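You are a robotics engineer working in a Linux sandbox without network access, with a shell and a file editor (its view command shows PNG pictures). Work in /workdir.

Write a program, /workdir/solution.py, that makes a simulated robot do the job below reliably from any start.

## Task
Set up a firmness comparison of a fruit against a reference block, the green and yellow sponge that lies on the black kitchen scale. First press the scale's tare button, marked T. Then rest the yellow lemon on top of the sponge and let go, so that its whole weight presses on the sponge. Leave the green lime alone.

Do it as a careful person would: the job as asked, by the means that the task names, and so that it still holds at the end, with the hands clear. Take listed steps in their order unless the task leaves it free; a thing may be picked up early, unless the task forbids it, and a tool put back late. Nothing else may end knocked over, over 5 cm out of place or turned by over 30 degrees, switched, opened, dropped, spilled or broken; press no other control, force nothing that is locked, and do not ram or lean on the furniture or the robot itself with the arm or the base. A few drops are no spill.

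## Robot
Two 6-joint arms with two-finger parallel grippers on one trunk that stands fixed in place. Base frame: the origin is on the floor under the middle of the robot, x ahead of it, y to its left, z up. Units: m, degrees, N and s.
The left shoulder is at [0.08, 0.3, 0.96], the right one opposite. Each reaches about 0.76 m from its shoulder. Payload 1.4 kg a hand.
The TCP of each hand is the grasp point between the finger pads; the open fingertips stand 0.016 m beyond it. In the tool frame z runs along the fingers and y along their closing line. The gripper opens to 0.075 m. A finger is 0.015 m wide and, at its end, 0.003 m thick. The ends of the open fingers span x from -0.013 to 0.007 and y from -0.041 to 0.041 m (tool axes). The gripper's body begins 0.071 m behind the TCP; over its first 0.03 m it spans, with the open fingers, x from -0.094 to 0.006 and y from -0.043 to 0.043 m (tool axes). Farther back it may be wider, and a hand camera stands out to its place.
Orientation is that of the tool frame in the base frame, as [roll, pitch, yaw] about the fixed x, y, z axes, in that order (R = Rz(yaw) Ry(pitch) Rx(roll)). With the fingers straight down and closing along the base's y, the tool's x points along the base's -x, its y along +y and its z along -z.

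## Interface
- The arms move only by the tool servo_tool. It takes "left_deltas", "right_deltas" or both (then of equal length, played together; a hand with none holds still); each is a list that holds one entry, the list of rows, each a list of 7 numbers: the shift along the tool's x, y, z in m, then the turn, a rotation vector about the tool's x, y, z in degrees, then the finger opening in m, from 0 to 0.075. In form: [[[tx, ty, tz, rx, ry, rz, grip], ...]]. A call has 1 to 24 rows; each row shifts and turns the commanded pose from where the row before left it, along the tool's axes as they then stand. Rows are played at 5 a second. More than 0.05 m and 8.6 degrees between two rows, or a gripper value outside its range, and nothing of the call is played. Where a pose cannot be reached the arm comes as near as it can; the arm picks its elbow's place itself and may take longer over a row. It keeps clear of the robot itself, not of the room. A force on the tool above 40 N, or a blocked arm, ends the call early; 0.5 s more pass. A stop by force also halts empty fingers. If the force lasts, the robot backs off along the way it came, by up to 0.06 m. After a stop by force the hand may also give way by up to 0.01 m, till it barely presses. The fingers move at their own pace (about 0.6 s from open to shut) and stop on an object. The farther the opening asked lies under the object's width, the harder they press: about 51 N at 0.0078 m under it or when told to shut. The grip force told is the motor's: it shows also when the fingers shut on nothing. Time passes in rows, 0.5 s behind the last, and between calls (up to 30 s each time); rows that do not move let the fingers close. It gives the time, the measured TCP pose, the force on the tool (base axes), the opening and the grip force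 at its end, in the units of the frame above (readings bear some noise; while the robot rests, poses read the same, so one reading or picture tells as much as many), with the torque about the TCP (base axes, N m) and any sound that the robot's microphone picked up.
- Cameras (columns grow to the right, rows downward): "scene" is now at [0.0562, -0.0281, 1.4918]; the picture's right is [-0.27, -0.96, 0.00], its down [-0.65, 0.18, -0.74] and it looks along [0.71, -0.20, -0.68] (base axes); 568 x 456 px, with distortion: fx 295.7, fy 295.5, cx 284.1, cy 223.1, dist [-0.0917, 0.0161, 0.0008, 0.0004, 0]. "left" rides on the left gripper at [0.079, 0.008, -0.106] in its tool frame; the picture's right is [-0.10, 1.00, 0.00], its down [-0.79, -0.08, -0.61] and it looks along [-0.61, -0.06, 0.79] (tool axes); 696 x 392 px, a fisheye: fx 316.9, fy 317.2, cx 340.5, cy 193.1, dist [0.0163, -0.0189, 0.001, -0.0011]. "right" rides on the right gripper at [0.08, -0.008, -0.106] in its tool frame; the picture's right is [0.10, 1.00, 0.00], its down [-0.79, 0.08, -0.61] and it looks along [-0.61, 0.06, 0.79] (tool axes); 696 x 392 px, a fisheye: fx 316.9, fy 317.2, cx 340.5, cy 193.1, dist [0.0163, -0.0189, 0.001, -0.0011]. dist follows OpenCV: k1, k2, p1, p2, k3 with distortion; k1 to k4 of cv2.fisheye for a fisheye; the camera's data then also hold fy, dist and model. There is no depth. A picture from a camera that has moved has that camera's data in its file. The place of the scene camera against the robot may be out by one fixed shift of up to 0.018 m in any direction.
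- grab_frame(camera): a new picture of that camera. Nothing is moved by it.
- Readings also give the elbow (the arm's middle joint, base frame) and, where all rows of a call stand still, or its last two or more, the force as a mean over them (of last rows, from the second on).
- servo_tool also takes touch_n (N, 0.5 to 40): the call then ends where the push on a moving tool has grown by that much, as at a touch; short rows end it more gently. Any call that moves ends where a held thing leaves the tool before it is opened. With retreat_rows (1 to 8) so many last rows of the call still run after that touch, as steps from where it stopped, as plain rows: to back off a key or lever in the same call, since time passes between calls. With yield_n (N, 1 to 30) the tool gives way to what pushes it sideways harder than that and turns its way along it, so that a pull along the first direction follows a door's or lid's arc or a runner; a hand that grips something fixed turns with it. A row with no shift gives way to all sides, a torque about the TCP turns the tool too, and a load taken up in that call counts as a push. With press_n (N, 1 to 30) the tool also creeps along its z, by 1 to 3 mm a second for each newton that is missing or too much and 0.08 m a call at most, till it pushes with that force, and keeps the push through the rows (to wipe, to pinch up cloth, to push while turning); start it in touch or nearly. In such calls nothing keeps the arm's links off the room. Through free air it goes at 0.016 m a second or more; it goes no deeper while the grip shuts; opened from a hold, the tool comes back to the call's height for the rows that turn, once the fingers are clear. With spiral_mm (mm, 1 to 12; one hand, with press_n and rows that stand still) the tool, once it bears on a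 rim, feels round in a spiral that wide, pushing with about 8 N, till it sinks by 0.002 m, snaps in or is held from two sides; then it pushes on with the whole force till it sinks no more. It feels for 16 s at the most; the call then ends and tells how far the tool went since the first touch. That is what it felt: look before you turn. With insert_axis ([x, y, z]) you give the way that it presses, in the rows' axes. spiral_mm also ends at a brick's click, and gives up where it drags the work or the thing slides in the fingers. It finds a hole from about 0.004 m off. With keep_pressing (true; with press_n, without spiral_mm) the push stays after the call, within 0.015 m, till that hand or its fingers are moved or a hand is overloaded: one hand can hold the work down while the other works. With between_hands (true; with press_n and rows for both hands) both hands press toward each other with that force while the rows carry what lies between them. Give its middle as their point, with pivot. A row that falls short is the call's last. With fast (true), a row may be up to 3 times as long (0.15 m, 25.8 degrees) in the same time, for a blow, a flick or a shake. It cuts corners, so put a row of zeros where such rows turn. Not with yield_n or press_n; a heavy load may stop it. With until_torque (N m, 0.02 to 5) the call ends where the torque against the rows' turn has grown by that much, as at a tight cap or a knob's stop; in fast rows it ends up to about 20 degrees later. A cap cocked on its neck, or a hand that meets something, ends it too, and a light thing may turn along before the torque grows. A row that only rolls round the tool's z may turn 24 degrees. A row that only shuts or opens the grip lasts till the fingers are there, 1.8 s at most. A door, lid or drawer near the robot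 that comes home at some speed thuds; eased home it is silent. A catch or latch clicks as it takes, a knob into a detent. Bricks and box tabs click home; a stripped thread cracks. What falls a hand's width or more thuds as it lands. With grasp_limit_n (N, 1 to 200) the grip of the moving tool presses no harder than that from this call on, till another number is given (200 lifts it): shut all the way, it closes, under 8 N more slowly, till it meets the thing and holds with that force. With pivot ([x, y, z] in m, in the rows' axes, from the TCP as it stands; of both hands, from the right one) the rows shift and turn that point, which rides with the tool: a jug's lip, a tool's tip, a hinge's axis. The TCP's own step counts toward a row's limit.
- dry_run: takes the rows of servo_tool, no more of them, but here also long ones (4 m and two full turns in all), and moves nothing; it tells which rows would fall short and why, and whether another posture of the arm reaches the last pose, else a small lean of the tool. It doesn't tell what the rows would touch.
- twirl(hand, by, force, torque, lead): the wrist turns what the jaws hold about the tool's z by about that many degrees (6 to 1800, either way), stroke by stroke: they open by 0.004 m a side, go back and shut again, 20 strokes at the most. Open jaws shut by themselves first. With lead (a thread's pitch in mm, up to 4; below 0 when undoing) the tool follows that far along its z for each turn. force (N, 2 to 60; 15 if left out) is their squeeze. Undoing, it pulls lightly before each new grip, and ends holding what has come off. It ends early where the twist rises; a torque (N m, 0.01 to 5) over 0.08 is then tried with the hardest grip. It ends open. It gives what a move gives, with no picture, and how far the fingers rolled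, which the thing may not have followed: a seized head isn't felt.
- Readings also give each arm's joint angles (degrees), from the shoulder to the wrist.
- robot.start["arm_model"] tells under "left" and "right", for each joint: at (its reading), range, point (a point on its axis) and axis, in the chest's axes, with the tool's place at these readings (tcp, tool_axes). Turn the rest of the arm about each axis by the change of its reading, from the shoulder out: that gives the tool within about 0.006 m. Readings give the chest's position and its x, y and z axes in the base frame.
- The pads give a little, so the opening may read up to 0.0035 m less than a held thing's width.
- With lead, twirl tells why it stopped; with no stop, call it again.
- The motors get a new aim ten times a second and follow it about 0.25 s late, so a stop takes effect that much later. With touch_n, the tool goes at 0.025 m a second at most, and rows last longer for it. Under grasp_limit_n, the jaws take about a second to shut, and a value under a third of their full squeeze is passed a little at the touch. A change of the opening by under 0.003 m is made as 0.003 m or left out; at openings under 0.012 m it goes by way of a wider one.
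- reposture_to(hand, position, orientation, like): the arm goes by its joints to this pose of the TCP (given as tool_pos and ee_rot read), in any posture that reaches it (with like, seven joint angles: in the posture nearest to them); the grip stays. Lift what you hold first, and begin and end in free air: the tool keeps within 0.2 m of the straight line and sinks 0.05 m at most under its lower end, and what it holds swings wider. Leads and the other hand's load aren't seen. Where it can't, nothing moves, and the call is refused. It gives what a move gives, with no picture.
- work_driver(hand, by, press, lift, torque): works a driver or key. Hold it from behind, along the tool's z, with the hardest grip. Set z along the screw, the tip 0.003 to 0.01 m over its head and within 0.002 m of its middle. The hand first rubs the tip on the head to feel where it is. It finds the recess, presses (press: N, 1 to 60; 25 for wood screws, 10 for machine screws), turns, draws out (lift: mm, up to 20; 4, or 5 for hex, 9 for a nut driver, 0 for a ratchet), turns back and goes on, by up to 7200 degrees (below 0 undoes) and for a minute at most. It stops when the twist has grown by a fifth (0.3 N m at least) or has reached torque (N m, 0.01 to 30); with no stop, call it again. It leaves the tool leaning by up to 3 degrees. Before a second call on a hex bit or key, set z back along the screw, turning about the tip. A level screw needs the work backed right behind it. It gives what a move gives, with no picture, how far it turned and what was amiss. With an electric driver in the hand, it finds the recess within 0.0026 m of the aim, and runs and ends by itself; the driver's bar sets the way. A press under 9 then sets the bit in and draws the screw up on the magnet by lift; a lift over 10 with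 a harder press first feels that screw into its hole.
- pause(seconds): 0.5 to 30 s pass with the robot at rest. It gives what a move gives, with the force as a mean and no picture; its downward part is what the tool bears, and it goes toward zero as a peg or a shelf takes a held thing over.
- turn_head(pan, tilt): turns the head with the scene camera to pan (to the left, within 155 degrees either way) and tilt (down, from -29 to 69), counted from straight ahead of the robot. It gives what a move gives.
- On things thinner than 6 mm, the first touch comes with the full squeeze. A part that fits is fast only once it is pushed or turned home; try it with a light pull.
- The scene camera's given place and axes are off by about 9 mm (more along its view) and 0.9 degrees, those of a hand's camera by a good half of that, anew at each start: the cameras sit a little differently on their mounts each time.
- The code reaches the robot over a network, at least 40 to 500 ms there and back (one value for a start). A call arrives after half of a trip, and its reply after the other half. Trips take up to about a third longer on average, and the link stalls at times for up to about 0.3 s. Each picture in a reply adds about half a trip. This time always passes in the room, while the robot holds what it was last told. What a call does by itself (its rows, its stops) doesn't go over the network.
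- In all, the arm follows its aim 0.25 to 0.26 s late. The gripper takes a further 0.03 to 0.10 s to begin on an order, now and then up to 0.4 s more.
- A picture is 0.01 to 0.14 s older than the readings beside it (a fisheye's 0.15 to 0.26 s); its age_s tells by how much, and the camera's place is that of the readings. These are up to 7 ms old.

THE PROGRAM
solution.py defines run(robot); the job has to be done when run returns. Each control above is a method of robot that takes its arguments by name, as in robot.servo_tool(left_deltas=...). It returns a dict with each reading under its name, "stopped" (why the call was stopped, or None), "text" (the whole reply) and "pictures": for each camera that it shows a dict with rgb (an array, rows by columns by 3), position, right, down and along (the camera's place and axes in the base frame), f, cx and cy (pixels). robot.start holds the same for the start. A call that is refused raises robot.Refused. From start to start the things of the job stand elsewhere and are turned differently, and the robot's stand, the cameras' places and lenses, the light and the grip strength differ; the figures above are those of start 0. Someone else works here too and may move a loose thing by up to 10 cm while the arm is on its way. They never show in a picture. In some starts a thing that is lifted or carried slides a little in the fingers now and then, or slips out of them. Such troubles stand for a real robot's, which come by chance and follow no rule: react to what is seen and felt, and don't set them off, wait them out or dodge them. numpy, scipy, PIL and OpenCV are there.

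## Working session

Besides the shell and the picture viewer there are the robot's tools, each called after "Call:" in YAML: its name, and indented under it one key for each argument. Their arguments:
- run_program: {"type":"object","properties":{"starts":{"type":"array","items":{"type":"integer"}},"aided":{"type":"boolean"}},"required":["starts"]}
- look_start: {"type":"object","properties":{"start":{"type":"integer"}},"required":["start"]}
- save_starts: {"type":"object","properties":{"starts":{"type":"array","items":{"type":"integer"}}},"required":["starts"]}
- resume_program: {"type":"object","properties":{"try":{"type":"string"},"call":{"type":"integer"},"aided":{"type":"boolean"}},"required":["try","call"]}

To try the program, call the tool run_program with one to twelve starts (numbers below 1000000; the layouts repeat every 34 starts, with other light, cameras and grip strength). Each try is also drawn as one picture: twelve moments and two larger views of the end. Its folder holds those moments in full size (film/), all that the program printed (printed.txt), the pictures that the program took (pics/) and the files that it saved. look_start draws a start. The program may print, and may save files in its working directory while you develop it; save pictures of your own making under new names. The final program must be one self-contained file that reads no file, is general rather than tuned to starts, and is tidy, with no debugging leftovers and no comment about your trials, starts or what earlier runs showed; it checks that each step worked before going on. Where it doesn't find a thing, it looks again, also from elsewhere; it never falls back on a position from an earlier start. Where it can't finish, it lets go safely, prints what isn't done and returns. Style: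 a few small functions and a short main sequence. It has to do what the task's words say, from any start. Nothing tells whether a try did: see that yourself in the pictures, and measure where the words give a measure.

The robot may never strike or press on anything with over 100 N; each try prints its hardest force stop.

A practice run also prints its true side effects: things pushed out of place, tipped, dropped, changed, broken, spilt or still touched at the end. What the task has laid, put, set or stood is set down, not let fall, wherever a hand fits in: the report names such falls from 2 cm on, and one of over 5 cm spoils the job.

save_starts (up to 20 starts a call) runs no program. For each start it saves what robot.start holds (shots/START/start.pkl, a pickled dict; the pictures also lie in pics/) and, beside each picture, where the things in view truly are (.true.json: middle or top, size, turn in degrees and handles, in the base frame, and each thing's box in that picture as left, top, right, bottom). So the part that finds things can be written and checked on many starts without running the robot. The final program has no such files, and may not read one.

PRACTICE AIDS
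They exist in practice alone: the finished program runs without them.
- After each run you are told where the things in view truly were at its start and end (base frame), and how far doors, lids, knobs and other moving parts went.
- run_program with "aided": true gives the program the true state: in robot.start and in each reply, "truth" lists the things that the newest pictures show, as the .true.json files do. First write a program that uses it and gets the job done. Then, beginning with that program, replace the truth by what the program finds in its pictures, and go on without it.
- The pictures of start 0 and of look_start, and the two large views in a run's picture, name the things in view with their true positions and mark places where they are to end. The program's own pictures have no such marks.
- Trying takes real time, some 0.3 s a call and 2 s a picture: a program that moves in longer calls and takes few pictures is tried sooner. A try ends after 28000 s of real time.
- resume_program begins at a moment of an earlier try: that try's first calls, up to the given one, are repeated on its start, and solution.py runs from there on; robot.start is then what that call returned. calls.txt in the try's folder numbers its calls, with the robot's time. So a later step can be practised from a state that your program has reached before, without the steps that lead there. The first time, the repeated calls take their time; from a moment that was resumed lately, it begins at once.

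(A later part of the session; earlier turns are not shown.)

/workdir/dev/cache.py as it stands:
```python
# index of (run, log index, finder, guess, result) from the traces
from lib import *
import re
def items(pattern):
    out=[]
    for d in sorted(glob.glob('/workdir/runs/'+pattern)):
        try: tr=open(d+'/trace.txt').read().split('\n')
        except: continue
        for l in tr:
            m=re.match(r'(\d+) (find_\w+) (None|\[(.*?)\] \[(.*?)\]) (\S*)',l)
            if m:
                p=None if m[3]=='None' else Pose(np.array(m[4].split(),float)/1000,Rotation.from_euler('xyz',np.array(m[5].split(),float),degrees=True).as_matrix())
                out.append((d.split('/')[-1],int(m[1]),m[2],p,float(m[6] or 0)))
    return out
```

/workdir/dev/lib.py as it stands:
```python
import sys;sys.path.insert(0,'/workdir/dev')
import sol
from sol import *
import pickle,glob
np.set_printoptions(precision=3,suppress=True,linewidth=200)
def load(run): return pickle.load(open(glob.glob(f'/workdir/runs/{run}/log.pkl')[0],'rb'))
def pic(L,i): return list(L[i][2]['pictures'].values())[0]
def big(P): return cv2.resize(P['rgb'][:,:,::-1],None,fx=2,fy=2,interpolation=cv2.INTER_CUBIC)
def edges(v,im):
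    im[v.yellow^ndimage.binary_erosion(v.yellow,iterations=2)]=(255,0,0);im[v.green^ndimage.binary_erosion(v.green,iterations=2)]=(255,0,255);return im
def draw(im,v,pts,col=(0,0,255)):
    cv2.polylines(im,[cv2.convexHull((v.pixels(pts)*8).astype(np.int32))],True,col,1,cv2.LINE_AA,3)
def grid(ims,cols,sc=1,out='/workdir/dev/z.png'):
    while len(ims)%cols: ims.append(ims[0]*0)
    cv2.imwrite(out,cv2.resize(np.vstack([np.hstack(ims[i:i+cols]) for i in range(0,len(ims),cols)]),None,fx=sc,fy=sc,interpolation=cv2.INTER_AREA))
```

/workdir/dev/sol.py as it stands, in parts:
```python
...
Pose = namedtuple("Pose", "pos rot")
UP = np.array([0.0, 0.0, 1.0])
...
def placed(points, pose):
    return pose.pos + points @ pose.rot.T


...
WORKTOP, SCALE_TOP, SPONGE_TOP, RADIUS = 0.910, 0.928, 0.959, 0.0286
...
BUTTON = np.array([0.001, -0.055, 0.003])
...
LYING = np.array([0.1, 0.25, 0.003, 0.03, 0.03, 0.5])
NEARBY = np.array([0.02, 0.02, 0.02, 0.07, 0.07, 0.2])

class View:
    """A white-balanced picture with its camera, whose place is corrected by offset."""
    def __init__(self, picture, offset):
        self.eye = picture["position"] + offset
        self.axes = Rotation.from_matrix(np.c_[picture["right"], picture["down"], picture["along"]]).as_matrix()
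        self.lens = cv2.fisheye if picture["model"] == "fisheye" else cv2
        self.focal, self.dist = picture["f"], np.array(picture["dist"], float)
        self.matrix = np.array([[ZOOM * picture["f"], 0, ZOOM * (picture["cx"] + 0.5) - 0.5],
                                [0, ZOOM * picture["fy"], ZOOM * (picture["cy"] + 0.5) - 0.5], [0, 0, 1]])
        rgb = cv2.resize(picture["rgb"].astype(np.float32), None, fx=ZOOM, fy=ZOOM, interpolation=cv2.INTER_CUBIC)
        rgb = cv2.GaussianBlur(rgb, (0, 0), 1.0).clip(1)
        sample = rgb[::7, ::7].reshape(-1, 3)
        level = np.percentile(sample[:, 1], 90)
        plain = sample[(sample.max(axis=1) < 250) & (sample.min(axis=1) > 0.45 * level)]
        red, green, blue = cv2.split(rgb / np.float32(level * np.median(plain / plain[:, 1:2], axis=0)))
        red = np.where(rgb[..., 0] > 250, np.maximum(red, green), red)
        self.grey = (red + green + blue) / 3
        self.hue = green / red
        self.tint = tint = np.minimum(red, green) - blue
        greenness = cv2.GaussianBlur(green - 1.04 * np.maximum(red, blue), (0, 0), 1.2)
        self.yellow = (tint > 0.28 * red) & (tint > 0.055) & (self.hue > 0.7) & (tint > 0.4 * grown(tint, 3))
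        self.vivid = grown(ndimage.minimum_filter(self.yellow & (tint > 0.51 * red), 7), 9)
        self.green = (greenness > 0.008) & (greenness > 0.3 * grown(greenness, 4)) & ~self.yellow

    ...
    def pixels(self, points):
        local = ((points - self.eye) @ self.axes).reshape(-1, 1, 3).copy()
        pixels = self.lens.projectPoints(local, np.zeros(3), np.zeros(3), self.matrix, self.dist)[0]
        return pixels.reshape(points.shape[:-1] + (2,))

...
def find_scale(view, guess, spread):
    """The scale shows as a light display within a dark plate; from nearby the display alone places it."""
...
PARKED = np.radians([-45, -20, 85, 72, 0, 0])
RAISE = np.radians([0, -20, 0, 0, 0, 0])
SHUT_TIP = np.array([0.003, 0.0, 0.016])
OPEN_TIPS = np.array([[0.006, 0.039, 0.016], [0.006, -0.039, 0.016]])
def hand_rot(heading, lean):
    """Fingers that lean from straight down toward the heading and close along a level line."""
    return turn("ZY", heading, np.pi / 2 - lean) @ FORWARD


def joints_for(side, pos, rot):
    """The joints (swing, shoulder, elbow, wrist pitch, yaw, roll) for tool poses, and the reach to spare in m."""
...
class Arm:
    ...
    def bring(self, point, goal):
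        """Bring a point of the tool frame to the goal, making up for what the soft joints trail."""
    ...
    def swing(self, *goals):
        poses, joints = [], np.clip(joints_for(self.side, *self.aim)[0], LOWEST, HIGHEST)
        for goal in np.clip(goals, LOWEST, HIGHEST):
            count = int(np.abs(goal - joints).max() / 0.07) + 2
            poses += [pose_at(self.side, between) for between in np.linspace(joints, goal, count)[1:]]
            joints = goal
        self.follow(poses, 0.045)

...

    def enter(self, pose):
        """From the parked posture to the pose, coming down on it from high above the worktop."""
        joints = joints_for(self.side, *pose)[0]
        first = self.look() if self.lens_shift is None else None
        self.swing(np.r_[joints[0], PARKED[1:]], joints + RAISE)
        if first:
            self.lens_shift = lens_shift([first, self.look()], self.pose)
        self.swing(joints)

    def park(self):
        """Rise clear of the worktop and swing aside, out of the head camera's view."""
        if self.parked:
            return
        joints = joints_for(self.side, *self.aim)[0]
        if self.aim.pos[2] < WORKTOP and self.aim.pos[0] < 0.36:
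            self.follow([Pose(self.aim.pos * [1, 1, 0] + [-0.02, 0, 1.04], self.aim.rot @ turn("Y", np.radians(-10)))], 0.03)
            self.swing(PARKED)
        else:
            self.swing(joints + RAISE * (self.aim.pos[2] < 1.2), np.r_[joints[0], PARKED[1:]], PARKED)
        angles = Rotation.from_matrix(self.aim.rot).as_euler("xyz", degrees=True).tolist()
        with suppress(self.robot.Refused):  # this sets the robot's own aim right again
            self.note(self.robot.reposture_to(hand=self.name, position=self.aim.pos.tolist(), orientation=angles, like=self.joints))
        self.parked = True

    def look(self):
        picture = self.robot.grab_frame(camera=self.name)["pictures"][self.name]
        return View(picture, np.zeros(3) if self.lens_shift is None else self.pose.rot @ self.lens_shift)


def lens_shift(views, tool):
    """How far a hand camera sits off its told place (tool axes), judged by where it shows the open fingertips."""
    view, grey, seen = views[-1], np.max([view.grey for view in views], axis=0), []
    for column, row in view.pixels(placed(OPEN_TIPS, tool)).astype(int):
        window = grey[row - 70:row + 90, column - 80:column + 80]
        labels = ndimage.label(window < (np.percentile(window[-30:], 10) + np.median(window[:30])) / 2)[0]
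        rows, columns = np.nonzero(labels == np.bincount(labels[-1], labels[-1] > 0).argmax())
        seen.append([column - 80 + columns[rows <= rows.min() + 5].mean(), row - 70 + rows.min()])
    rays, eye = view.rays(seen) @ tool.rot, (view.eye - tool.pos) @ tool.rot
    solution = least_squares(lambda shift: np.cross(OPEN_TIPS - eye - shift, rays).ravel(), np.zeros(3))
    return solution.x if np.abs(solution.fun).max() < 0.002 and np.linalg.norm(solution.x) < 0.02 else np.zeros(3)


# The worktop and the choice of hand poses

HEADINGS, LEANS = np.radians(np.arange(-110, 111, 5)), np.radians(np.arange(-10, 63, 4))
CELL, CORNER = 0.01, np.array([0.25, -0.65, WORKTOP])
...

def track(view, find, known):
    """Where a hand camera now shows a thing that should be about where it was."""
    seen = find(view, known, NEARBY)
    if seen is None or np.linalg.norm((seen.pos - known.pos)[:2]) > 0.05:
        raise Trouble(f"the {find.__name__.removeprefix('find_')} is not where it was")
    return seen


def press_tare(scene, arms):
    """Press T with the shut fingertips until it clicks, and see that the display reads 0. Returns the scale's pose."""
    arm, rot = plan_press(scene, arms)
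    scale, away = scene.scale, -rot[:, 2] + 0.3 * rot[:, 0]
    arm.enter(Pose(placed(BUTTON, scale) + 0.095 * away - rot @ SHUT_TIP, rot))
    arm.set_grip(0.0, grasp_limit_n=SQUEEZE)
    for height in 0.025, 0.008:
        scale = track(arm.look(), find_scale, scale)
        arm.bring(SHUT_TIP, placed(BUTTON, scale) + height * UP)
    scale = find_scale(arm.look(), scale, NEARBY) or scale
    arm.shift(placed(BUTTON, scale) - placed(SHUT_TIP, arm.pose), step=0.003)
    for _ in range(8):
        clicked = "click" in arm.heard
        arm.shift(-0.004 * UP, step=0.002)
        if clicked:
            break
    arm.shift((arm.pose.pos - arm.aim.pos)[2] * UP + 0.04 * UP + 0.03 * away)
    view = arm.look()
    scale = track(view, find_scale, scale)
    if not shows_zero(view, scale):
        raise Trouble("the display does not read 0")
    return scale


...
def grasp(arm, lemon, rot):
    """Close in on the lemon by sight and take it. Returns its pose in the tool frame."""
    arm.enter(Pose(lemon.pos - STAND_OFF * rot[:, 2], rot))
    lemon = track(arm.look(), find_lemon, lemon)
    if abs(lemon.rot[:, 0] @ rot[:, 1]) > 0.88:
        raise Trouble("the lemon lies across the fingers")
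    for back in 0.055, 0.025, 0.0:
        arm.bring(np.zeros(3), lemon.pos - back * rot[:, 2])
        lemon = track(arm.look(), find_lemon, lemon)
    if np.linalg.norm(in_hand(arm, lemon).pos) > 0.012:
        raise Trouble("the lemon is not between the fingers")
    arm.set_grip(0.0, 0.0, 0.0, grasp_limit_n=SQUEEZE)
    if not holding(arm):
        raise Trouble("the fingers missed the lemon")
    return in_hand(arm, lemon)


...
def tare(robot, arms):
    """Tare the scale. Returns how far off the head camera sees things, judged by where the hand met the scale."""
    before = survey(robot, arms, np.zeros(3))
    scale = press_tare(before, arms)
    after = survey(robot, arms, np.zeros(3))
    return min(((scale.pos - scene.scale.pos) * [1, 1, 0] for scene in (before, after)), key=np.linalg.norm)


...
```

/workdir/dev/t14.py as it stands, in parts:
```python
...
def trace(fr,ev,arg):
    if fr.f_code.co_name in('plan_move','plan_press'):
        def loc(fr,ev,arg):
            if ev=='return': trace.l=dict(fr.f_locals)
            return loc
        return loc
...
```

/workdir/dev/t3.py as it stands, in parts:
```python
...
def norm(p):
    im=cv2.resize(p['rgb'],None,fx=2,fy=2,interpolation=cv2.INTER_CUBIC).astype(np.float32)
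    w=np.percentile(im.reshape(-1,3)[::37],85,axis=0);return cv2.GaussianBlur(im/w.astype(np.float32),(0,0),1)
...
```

View /workdir/dev/z.png

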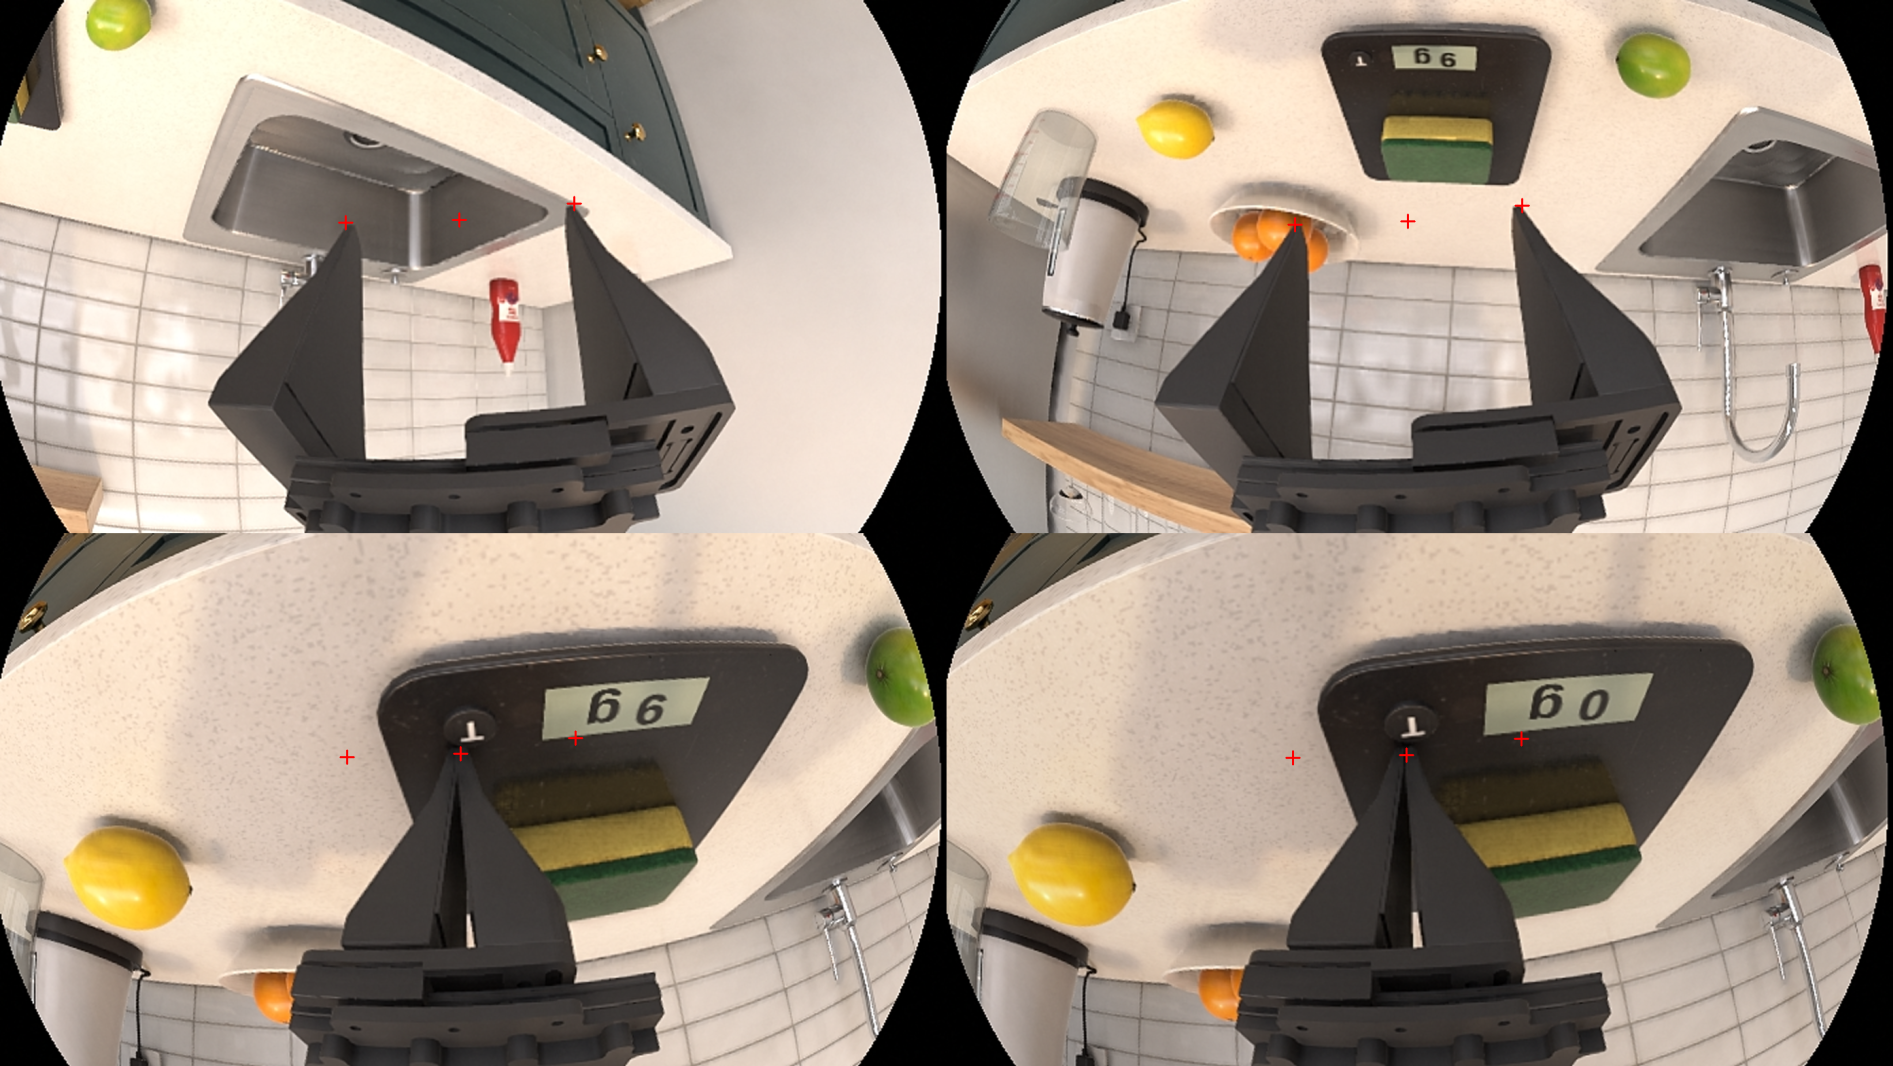

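```bash
cd /workdir/dev && cat > t44.py <<'EOF'
# how far the lemon is from where it was expected at the first look, with and without the head offset
from lib import *
import re
vec=lambda l:np.array(re.search(r'\[(.*?)\]',l)[1].split(),float)
rows=[]
for f in sorted(glob.glob('/workdir/runs/0[12]*/trace.txt')):
    run=f.split('/')[-2]
    if run[:3] not in ('012','013','022','023','024','025','026'): continue
    T=open(f).read().split('\n')
    try:
        press=[l.split()[2] for l in T if 'plan_press' in l][-1]
        k=[i for i,l in enumerate(T) if 'plan_move' in l][0]
        raw=vec([l for l in T if 'find_scale' in l][0]);cor=vec([l for l in T[:k] if 'find_scale' in l][-1])
        pred=vec(T[k-1]);seen=vec([l for l in T[k:] if 'find_lemon' in l][0])
    except Exception as e: print(run,'skip');continue
    off=(cor-raw)*[1,1,0];same=T[k].split()[2]==press
    rows.append((same,*(seen-pred),*off[:2]))
    if np.linalg.norm((seen-pred)[:2])>18: print(run,'same' if same else 'other',(seen-pred).round(),'offset',off[:2].round(),T[k])
R=np.array(rows)
for s in 1,0:
    r=R[R[:,0]==s];print('same' if s else 'other',len(r),'z',r[:,3].mean().round(),r[:,3].std().round())
    for g in 0,.5,.7,1:
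        e=np.linalg.norm(r[:,1:3]+(1-g)*r[:,4:6],axis=1);print('  gain',g,'rms %.1f max %.1f'%(np.sqrt((e**2).mean()),e.max()))
EOF
python t44.py
cat > t45.py <<'EOF'
from lib import *
L=load('023_start55');ims=[]
for i in 8,70:
    ims.append(big(pic(L,i))[200:560,450:1136])
last=[i for i,(n,k,r) in enumerate(L) if k.get('camera')=='scene'];print(last)
i=[j for j in last if j>70][0];ims.append(big(pic(L,i))[200:560,450:1136])
ims.append(np.uint8(np.clip(4*np.abs(ims[2].astype(int)-ims[1]),0,255)))
ims+= [cv2.resize(big(pic(L,j)),(686,360)) for j in (73,75)]
grid(ims,2,1.2)
EOF
python t45.py
```

```text
022_start23 other [-7. 17. -4.] offset [ 1. -3.] 36 plan_move right (60, 50) None (25, 58) 
023_start48 other [-2. 19.  5.] offset [ 3. -6.] 34 plan_move right (-35, 38) [ 490.  -130.   938.6] (-30, 38) 
023_start55 other [-18.  34.  -6.] offset [ 20. -38.] 70 plan_move right (45, 50) None (25, 58) 
same 32 z 2.0 9.0
  gain 0 rms 16.9 max 37.1
  gain 0.5 rms 9.3 max 19.7
  gain 0.7 rms 7.1 max 13.7
  gain 1 rms 6.9 max 14.6
other 12 z 2.0 7.0
  gain 0 rms 15.8 max 27.9
  gain 0.5 rms 12.2 max 17.3
  gain 0.7 rms 12.8 max 25.9
  gain 1 rms 15.6 max 38.6
[8, 39, 68, 70, 104, 135, 163, 193, 225]
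```

View /workdir/dev/z.png

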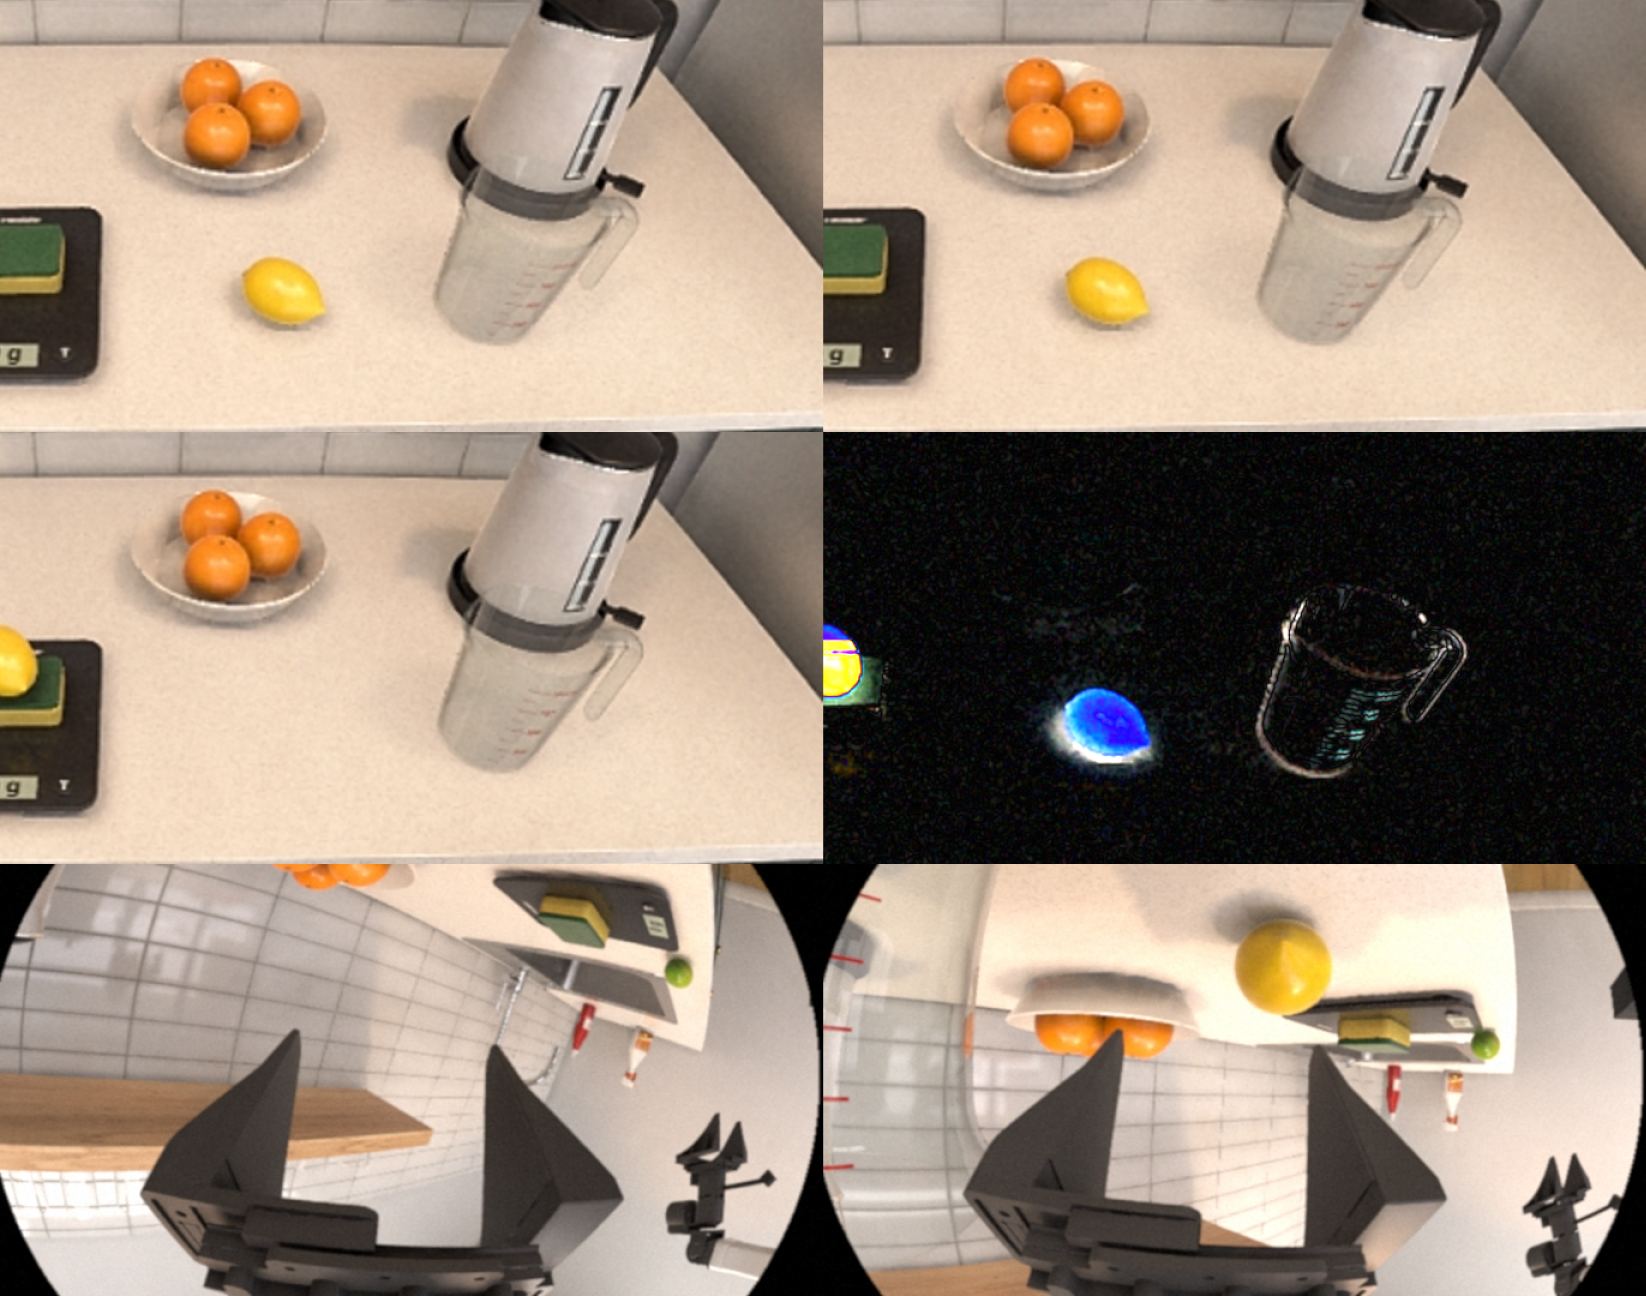

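```bash
cd /workdir/dev && python - <<'EOF'
s=open('sol.py').read()
def rep(a,b):
    global s
    assert s.count(a)==1,(s.count(a),a)
    s=s.replace(a,b)
rep("        self.grey = (red + green + blue) / 3\n","        self.grey, self.bright = (red + green + blue) / 3, np.maximum(red, green)\n")
rep(s[s.index("    def enter(self, pose):"):s.index("    def park(self):")],'''    def enter(self, pose):
        """From the parked posture to the pose, coming down on it from high above the worktop."""
        joints, views = joints_for(self.side, *pose)[0], []
        for goal in np.r_[joints[0], PARKED[1:]], joints + RAISE, joints:
            if self.lens_shift is None:
                views.append(self.look())
            self.swing(goal)
        if views:
            self.lens_shift = lens_shift(views + [self.look()], self.pose)

''')
rep(s[s.index("def lens_shift"):s.index("# The worktop and the choice")],'''def lens_shift(views, tool):
    """How far a hand camera sits off its told place (tool axes), judged by where it shows the open fingertips.

    The fingers are what stays dark in all views. Returns None if the tips do not stand out."""
    view, bright, seen = views[-1], np.max([view.bright for view in views], axis=0), []
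    for column, row in view.pixels(placed(OPEN_TIPS, tool)).astype(int):
        window = bright[row - 70:row + 90, column - 80:column + 80]
        labels = ndimage.label(window < (np.percentile(window[-30:], 10) + np.percentile(window[:50], 10)) / 2)[0]
        rows, columns = np.nonzero(labels == np.bincount(labels[-1], labels[-1] > 0).argmax())
        seen.append([column - 80 + columns[rows <= rows.min() + 5].mean(), row - 70 + rows.min()])
    rays, eye = view.rays(seen) @ tool.rot, (view.eye - tool.pos) @ tool.rot
    solution = least_squares(lambda shift: np.cross(OPEN_TIPS - eye - shift, rays).ravel(), np.zeros(3))
    return solution.x if np.abs(solution.fun).max() < 0.002 and np.linalg.norm(solution.x) < 0.025 else None


''')
rep('''    """Tare the scale. Returns how far off the head camera sees things, judged by where the hand met the scale."""''',
'''    """Tare the scale. Returns the head camera's share of the gap between where it and the hand saw the scale."""''')
rep("    return min(((scale.pos","    return 0.6 * min(((scale.pos")
open('sol.py','w').write(s)
EOF
cat > t46.py <<'EOF'
# camera calibration from 2 and from more open-hand views
from lib import *
import re
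ims=[]
for f in sorted(glob.glob('/workdir/runs/0[12][23]*/trace.txt')):
    run=f.split('/')[-2];L=load(run)
    for l in open(f):
        m=re.match(r'(\d+) lens_shift \[(.*)\]',l)
        if not m: continue
        i=int(m[1]);h=L[i][1]['camera'];old=np.array(m[2].split(),float)
        def last(j):
            while L[j][0]!='servo_tool': j-=1
            return L[j][2]
        r=last(i);tool=Pose(np.array(r[h+'_tool_pos']),Rotation.from_euler('xyz',r[h+'_ee_rot'],degrees=True).as_matrix())
        G=[j for j,(n,k,_) in enumerate(L) if k.get('camera')==h and last(j)[h+'_width']>.0745]
        first=[j for j in G if j<i][-1];more=[j for j in G if j>i][:1]
        V={j:View(pic(L,j),np.zeros(3)) for j in [first,i]+more}
        a=lens_shift([V[first],V[i]],tool);b=lens_shift([V[j] for j in more+[first,i]],tool)
        d=lambda x:None if x is None else (x*1000-old).round(1)
        if a is None or b is None or np.abs(np.r_[d(a),d(b)]).max()>1.2: print(run,h,old,d(a),d(b))
        img=np.max([v.bright for v in V.values()],axis=0);v=V[i]
        v.eye=v.eye+tool.rot@(b if b is not None else np.zeros(3));w=[]
        for c,rw in v.pixels(placed(OPEN_TIPS,tool)).round().astype(int):
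            t=cv2.cvtColor(np.uint8(np.clip(img[rw-30:rw+40,c-30:c+30]*220,0,255)),cv2.COLOR_GRAY2BGR);cv2.circle(t,(30,30),1,(0,0,255),-1);w.append(t)
        ims.append(np.pad(np.hstack(w),((2,2),(2,2),(0,0))))
print(len(ims));grid(ims,9,1.6)
EOF
python t46.py
```

```text
023_start55 left [0. 0. 0.] [ 2.4  0.8 -3.9] [ 2.4  0.8 -3.8]
58
```

View /workdir/dev/z.png

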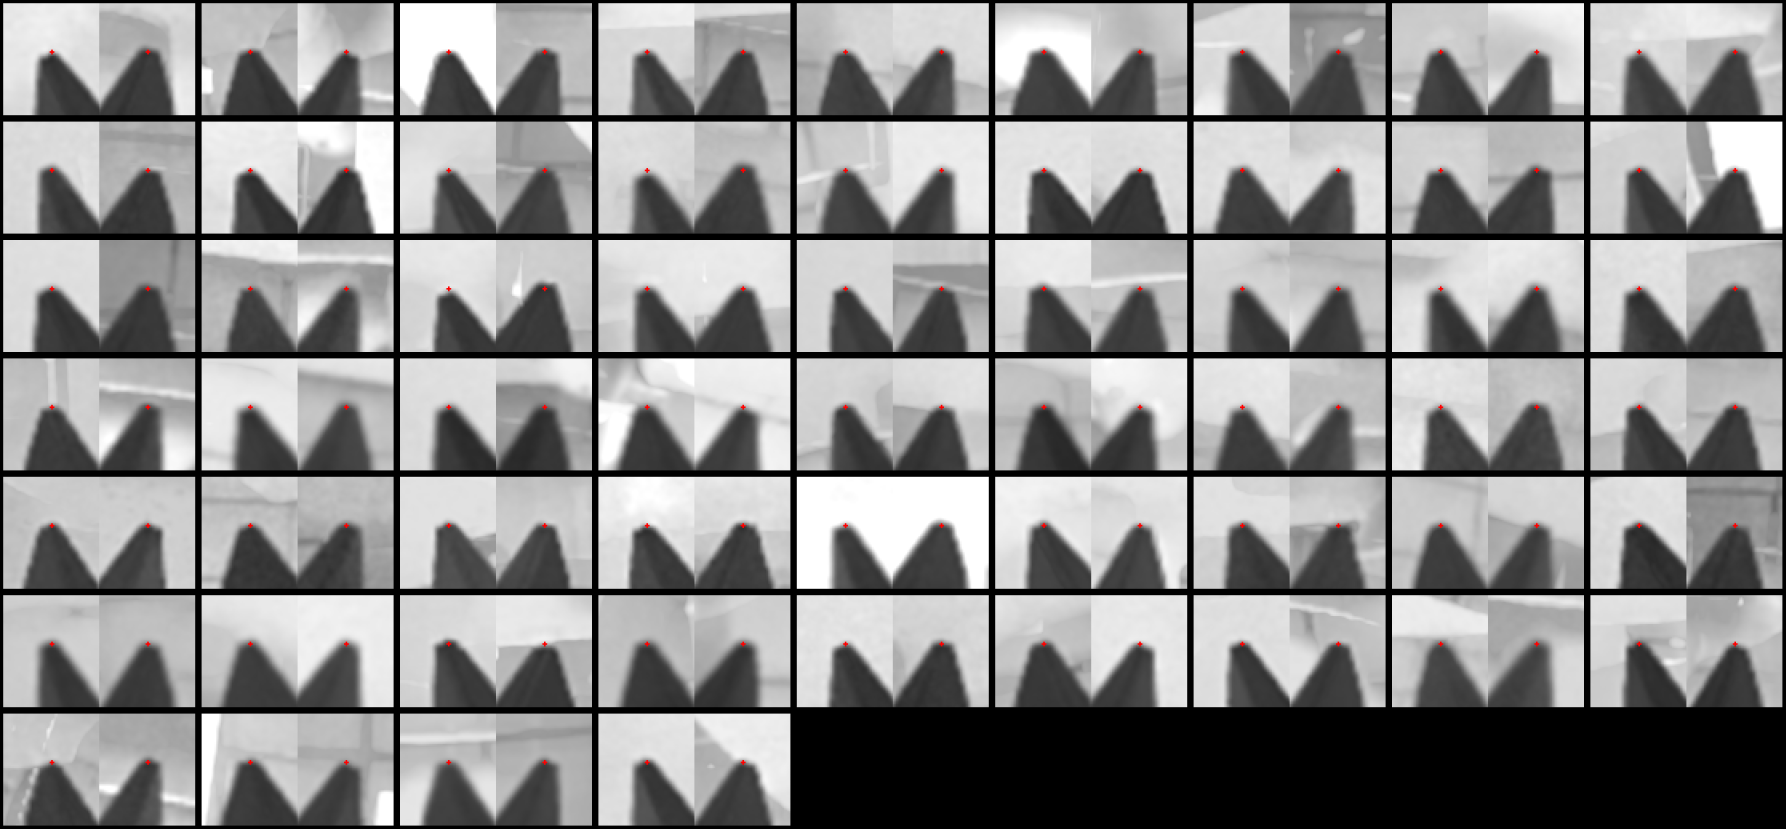

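```bash
cd /workdir/dev && cat > t47.py <<'EOF'
# the tip against the button, by the last picture before the press, at that picture and at the click
from cache import *
def pose(r,h): return Pose(np.array(r[h+'_tool_pos']),Rotation.from_euler('xyz',r[h+'_ee_rot'],degrees=True).as_matrix())
for f in sorted(glob.glob('/workdir/runs/'+sys.argv[1]+'/trace.txt')):
    run=f.split('/')[-2];L=load(run);T=open(f).read()
    h=re.search(r'plan_press (\w+)',T)[1];m=re.search(r'lens_shift \[(.*)\]',T);ls=np.array(m[1].split(),float)/1000
    if run=='023_start55': ls=np.array([2.4,.8,-3.9])/1000
    z=int(re.search(r'(\d+) shows_zero',T)[1])
    J=[i for i in items(run) if i[2]=='find_scale' and i[1]<z and L[i[1]][1].get('camera')==h and i[3]]
    i=J[-1][1];tool=pose(L[i-1][2],h)
    s=find_scale(View(pic(L,i),tool.rot@ls),J[-1][3],NEARBY)
    rel=lambda p:(((placed(SHUT_TIP,p)-s.pos)@s.rot-BUTTON)*1000).round().astype(int)
    cl=[j for j in range(z) if 'click' in str(L[j][2].get('heard'))]
    print(run,h,'lean %.0f'%np.degrees(np.arcsin(-tool.rot[2,0])),'at look',rel(tool),'clicks',[(j-i,rel(pose(L[j][2],h)).tolist()) for j in cl],'tilt',Rotation.from_matrix(s.rot).as_euler('xyz',degrees=True).round(),'ls',(ls*1000).round())
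EOF
python t47.py '0[12][23]*' | tr -s ' '
```

```text
012_start0 left lean 34 at look [ 5 -1 6] clicks [(1, [4, -1, 4])] tilt [-1. -3. -1.] ls [-4. -2. 0.]
012_start22 right lean 30 at look [3 2 2] clicks [(-2, [3, 1, 1]), (2, [3, 1, 1])] tilt [ 2. -2. -2.] ls [ 0. -3. -1.]
012_start26 right lean 31 at look [-2 -1 13] clicks [(1, [-2, -2, 2])] tilt [ 3. -2. -3.] ls [2. 1. 6.]
012_start3 left lean 34 at look [0 2 5] clicks [(2, [1, 1, 2])] tilt [ 1. 0. -2.] ls [ 6. -1. 0.]
012_start32 right lean 38 at look [-3 -3 8] clicks [(3, [2, 3, 1])] tilt [-1. 0. -1.] ls [-5. -2. 14.]
012_start5 left lean 34 at look [4 2 6] clicks [(-3, [2, 0, 2]), (2, [2, 1, 0])] tilt [ 0. -2. -1.] ls [-4. -2. 6.]
012_start7 right lean 35 at look [5 2 9] clicks [(1, [2, 2, 2])] tilt [ 1. -5. -1.] ls [ 4. 2. -0.]
012_start9 left lean 26 at look [1 1 5] clicks [(1, [1, 1, 1])] tilt [ 1. -0. 0.] ls [ 4. -0. -2.]
013_start1 left lean 34 at look [0 1 7] clicks [(3, [1, 1, 1])] tilt [ 1. -2. 1.] ls [-2. 6. -4.]
013_start10 left lean 26 at look [1 1 4] clicks [(-3, [2, -2, 4]), (3, [0, 0, 3])] tilt [ 1. -3. -3.] ls [-1. -1. -1.]
013_start11 left lean 30 at look [-1 -2 15] clicks [(1, [0, -1, 4])] tilt [-1. 2. 1.] ls [ 1. -2. -2.]
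013_start12 left lean 34 at look [-4 2 5] clicks [(3, [0, 0, 2])] tilt [ 5. 0. -2.] ls [-4. 4. 8.]
013_start13 right lean 30 at look [0 0 5] clicks [(1, [1, 1, 2])] tilt [-0. 1. 4.] ls [ 2. -5. -2.]
013_start14 left lean 30 at look [ 1 0 11] clicks [(1, [0, 0, 4])] tilt [-0. -0. 2.] ls [-7. 2. 6.]
013_start15 right lean 38 at look [ 6 1 14] clicks [(-3, [4, -1, 0]), (1, [2, 0, 0])] tilt [ 2. -2. -3.] ls [-10. 4. 10.]
013_start16 left lean 34 at look [ 2 -1 10] clicks [(-3, [1, -2, 3]), (1, [1, 0, 1])] tilt [-4. -2. 2.] ls [-7. -3. 8.]
013_start18 left lean 31 at look [0 0 4] clicks [(-2, [0, 0, 3]), (2, [0, 0, 3])] tilt [ 3. 2. -1.] ls [-8. 2. 7.]
013_start4 left lean 31 at look [-4 0 11] clicks [(2, [-1, 0, 2])] tilt [0. 3. 3.] ls [-4. 6. 0.]
013_start6 left lean 34 at look [-1 0 3] clicks [(-3, [0, -2, 0]), (3, [1, 0, 0])] tilt [ 1. -1. -1.] ls [ 5. -3. -7.]
013_start8 left lean 26 at look [-1 1 9] clicks [(-3, [0, 0, 4]), (3, [1, 0, 1])] tilt [ 2. -1. -1.] ls [-2. -5. 9.]
022_start17 left lean 27 at look [-7 0 10] clicks [(1, [-3, 0, 4])] tilt [ 2. 5. -1.] ls [ 2. -0. -5.]
022_start19 left lean 31 at look [ 5 -1 4] clicks [(-3, [8, -3, 3]), (3, [2, 0, 2])] tilt [-1. -5. 0.] ls [ 5. 2. -4.]
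022_start2 left lean 33 at look [0 2 4] clicks [(-3, [1, -2, 4]), (4, [0, 1, 2])] tilt [-0. -1. -1.] ls [-6. 2. 12.]
022_start20 right lean 26 at look [-5 -2 10] clicks [(3, [-1, -1, 3])] tilt [1. 2. 1.] ls [ 3. -4. -1.]
022_start23 left lean 26 at look [3 1 4] clicks [(2, [2, -1, 0])] tilt [-1. -4. 2.] ls [-0. -4. 5.]
022_start24 left lean 31 at look [ 1 -2 3] clicks [(-2, [1, -2, 3]), (2, [1, -1, 2])] tilt [-2. 1. 2.] ls [2. 2. 1.]
022_start25 right lean 30 at look [-2 2 16] clicks [(-3, [-4, 0, 2]), (2, [0, 0, 2])] tilt [ 6. -4. -2.] ls [0. 4. 5.]
022_start27 right lean 34 at look [-3 0 11] clicks [(2, [-1, 1, 0])] tilt [ 4. -1. -3.] ls [5. 1. 5.]
022_start28 left lean 31 at look [0 4 6] clicks [(2, [1, 2, 0])] tilt [ 2. 1. -1.] ls [ 0. -2. -2.]
022_start29 right lean 38 at look [4 2 3] clicks [(2, [3, 1, 2])] tilt [-1. -1. 1.] ls [-7. -2. 6.]
022_start30 left lean 34 at look [2 2 3] clicks [(2, [1, 0, 3])] tilt [ 4. -3. 0.] ls [-3. -1. 7.]
022_start31 left lean 34 at look [ 6 -1 3] clicks [(-3, [6, -2, 2]), (2, [4, 0, 2])] tilt [-2. -4. -1.] ls [3. 6. 4.]
023_start34 left lean 39 at look [ 3 -3 5] clicks [(-3, [4, -4, 4]), (2, [3, -2, 4])] tilt [-1. -3. 0.] ls [ 1. -10. -2.]
023_start37 left lean 34 at look [3 1 4] clicks [(2, [2, 1, 2])] tilt [ 1. -2. -3.] ls [-2. -8. 4.]
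023_start39 left lean 34 at look [2 0 7] clicks [(4, [1, 0, 1])] tilt [-0. -1. -1.] ls [-11. -7. 11.]
023_start41 left lean 34 at look [-4 -1 5] clicks [(3, [0, -2, 2])] tilt [2. 3. 2.] ls [ 6. 2. -2.]
023_start43 left lean 25 at look [-2 1 4] clicks [(4, [0, 1, 0])] tilt [ 0. -1. 1.] ls [-7. 4. 9.]
023_start47 right lean 26 at look [3 1 2] clicks [(-2, [2, 1, 2])] tilt [-1. 1. 4.] ls [-4. 3. 1.]
023_start48 left lean 25 at look [0 3 3] clicks [(3, [0, 0, 0])] tilt [-1. -1. 1.] ls [ 1. -3. 4.]
023_start55 left lean 26 at look [ 8 -6 2] clicks [] tilt [-3. -7. 0.] ls [ 2. 1. -4.]
023_start56 left lean 30 at look [-2 -1 3] clicks [(3, [-1, -1, 1])] tilt [0. 1. 2.] ls [ 5. -1. -0.]
023_start60 right lean 33 at look [-1 -1 8] clicks [(2, [0, 0, 3])] tilt [ 3. -2. -3.] ls [-6. -2. 5.]
023_start66 right lean 34 at look [-1 -3 8] clicks [(3, [1, 2, 1])] tilt [-1. 1. -2.] ls [ 0. -1. 1.]
023_start67 left lean 26 at look [2 1 4] clicks [(-2, [2, 1, 4]), (2, [1, 0, 3])] tilt [ 0. -2. 2.] ls [-1. 1. 0.]
```

```bash
cd /workdir/dev && python - <<'EOF'
s=open('sol.py').read()
def rep(a,b):
    global s
    assert s.count(a)==1,(s.count(a),a)
    s=s.replace(a,b)
rep("NEARBY = np.array([0.02, 0.02, 0.02, 0.07, 0.07, 0.2])","NEARBY = np.array([0.025, 0.025, 0.02, 0.07, 0.07, 0.2])")
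rep("def track(view, find, known):","def track(view, find, known, leeway=0.08):")
rep("np.linalg.norm((seen.pos - known.pos)[:2]) > 0.05:","np.linalg.norm((seen.pos - known.pos)[:2]) > leeway:")
rep('''    for height in 0.025, 0.008:
        scale = track(arm.look(), find_scale, scale)
        arm.bring(SHUT_TIP, placed(BUTTON, scale) + height * UP)
    scale = find_scale(arm.look(), scale, NEARBY) or scale
''','''    scale = track(arm.look(), find_scale, scale)
    for height in 0.035, 0.02, 0.015:
        arm.bring(SHUT_TIP, placed(BUTTON, scale) + height * UP)
        scale = find_scale(arm.look(), scale, NEARBY) or scale
''')
rep('''    lemon = track(arm.look(), find_lemon, lemon)
    if abs(''','''    lemon = track(arm.look(), find_lemon, lemon, leeway=0.045)
    if abs(''')
rep('''        lemon = track(arm.look(), find_lemon, lemon)
    if np.linalg''','''        lemon = track(arm.look(), find_lemon, lemon, leeway=0.025)
    if np.linalg''')
open('sol.py','w').write(s)
EOF
cd .. && cat dev/sol.py dev/log_wrap.py > solution.py && python -c "import solution" && cd dev && cat > t48.py <<'EOF'
# spare reach and costs of the first plans
from lib import *
import re
vec=lambda l:np.array(re.search(r'\[(.*?)\]',l)[1].split(),float)/1000
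out=[]
for f in sorted(glob.glob('/workdir/runs/0[12][23]*/trace.txt')):
    T=open(f).read().split('\n')
    k=[i for i,l in enumerate(T) if 'plan_move' in l][0]
    side=1 if T[k].split()[2]=='left' else -1
    (h,l),(h2,l2)=np.radians(np.array(re.findall(r'\((-?\d+), (-?\d+)\)',T[k]),float))
    sp=vec([x for x in T[:k] if 'find_sponge' in x][-1])+RADIUS*UP
    out.append((round(1000*float(joints_for(side,vec(T[k-1]),hand_rot(h,l))[1])),round(1000*float(joints_for(side,sp,hand_rot(h2,l2))[1])) if 'None' in T[k] else 99,f.split('/')[-2]))
print(sorted(out)[:10]);print(sorted(out,key=lambda o:o[1])[:10])
EOF
python t48.py
```

```text
[(8, 30, '023_start39'), (8, 32, '013_start6'), (21, 46, '022_start2'), (22, 53, '013_start11'), (22, 85, '023_start43'), (23, 31, '022_start29'), (24, 87, '012_start9'), (25, 29, '013_start15'), (25, 37, '012_start5'), (27, 31, '023_start34')]
[(31, 21, '023_start41'), (149, 24, '022_start27'), (157, 25, '012_start26'), (51, 26, '022_start25'), (48, 28, '012_start32'), (30, 28, '013_start12'), (195, 28, '023_start56'), (25, 29, '013_start15'), (158, 29, '013_start16'), (192, 29, '022_start23')]
```

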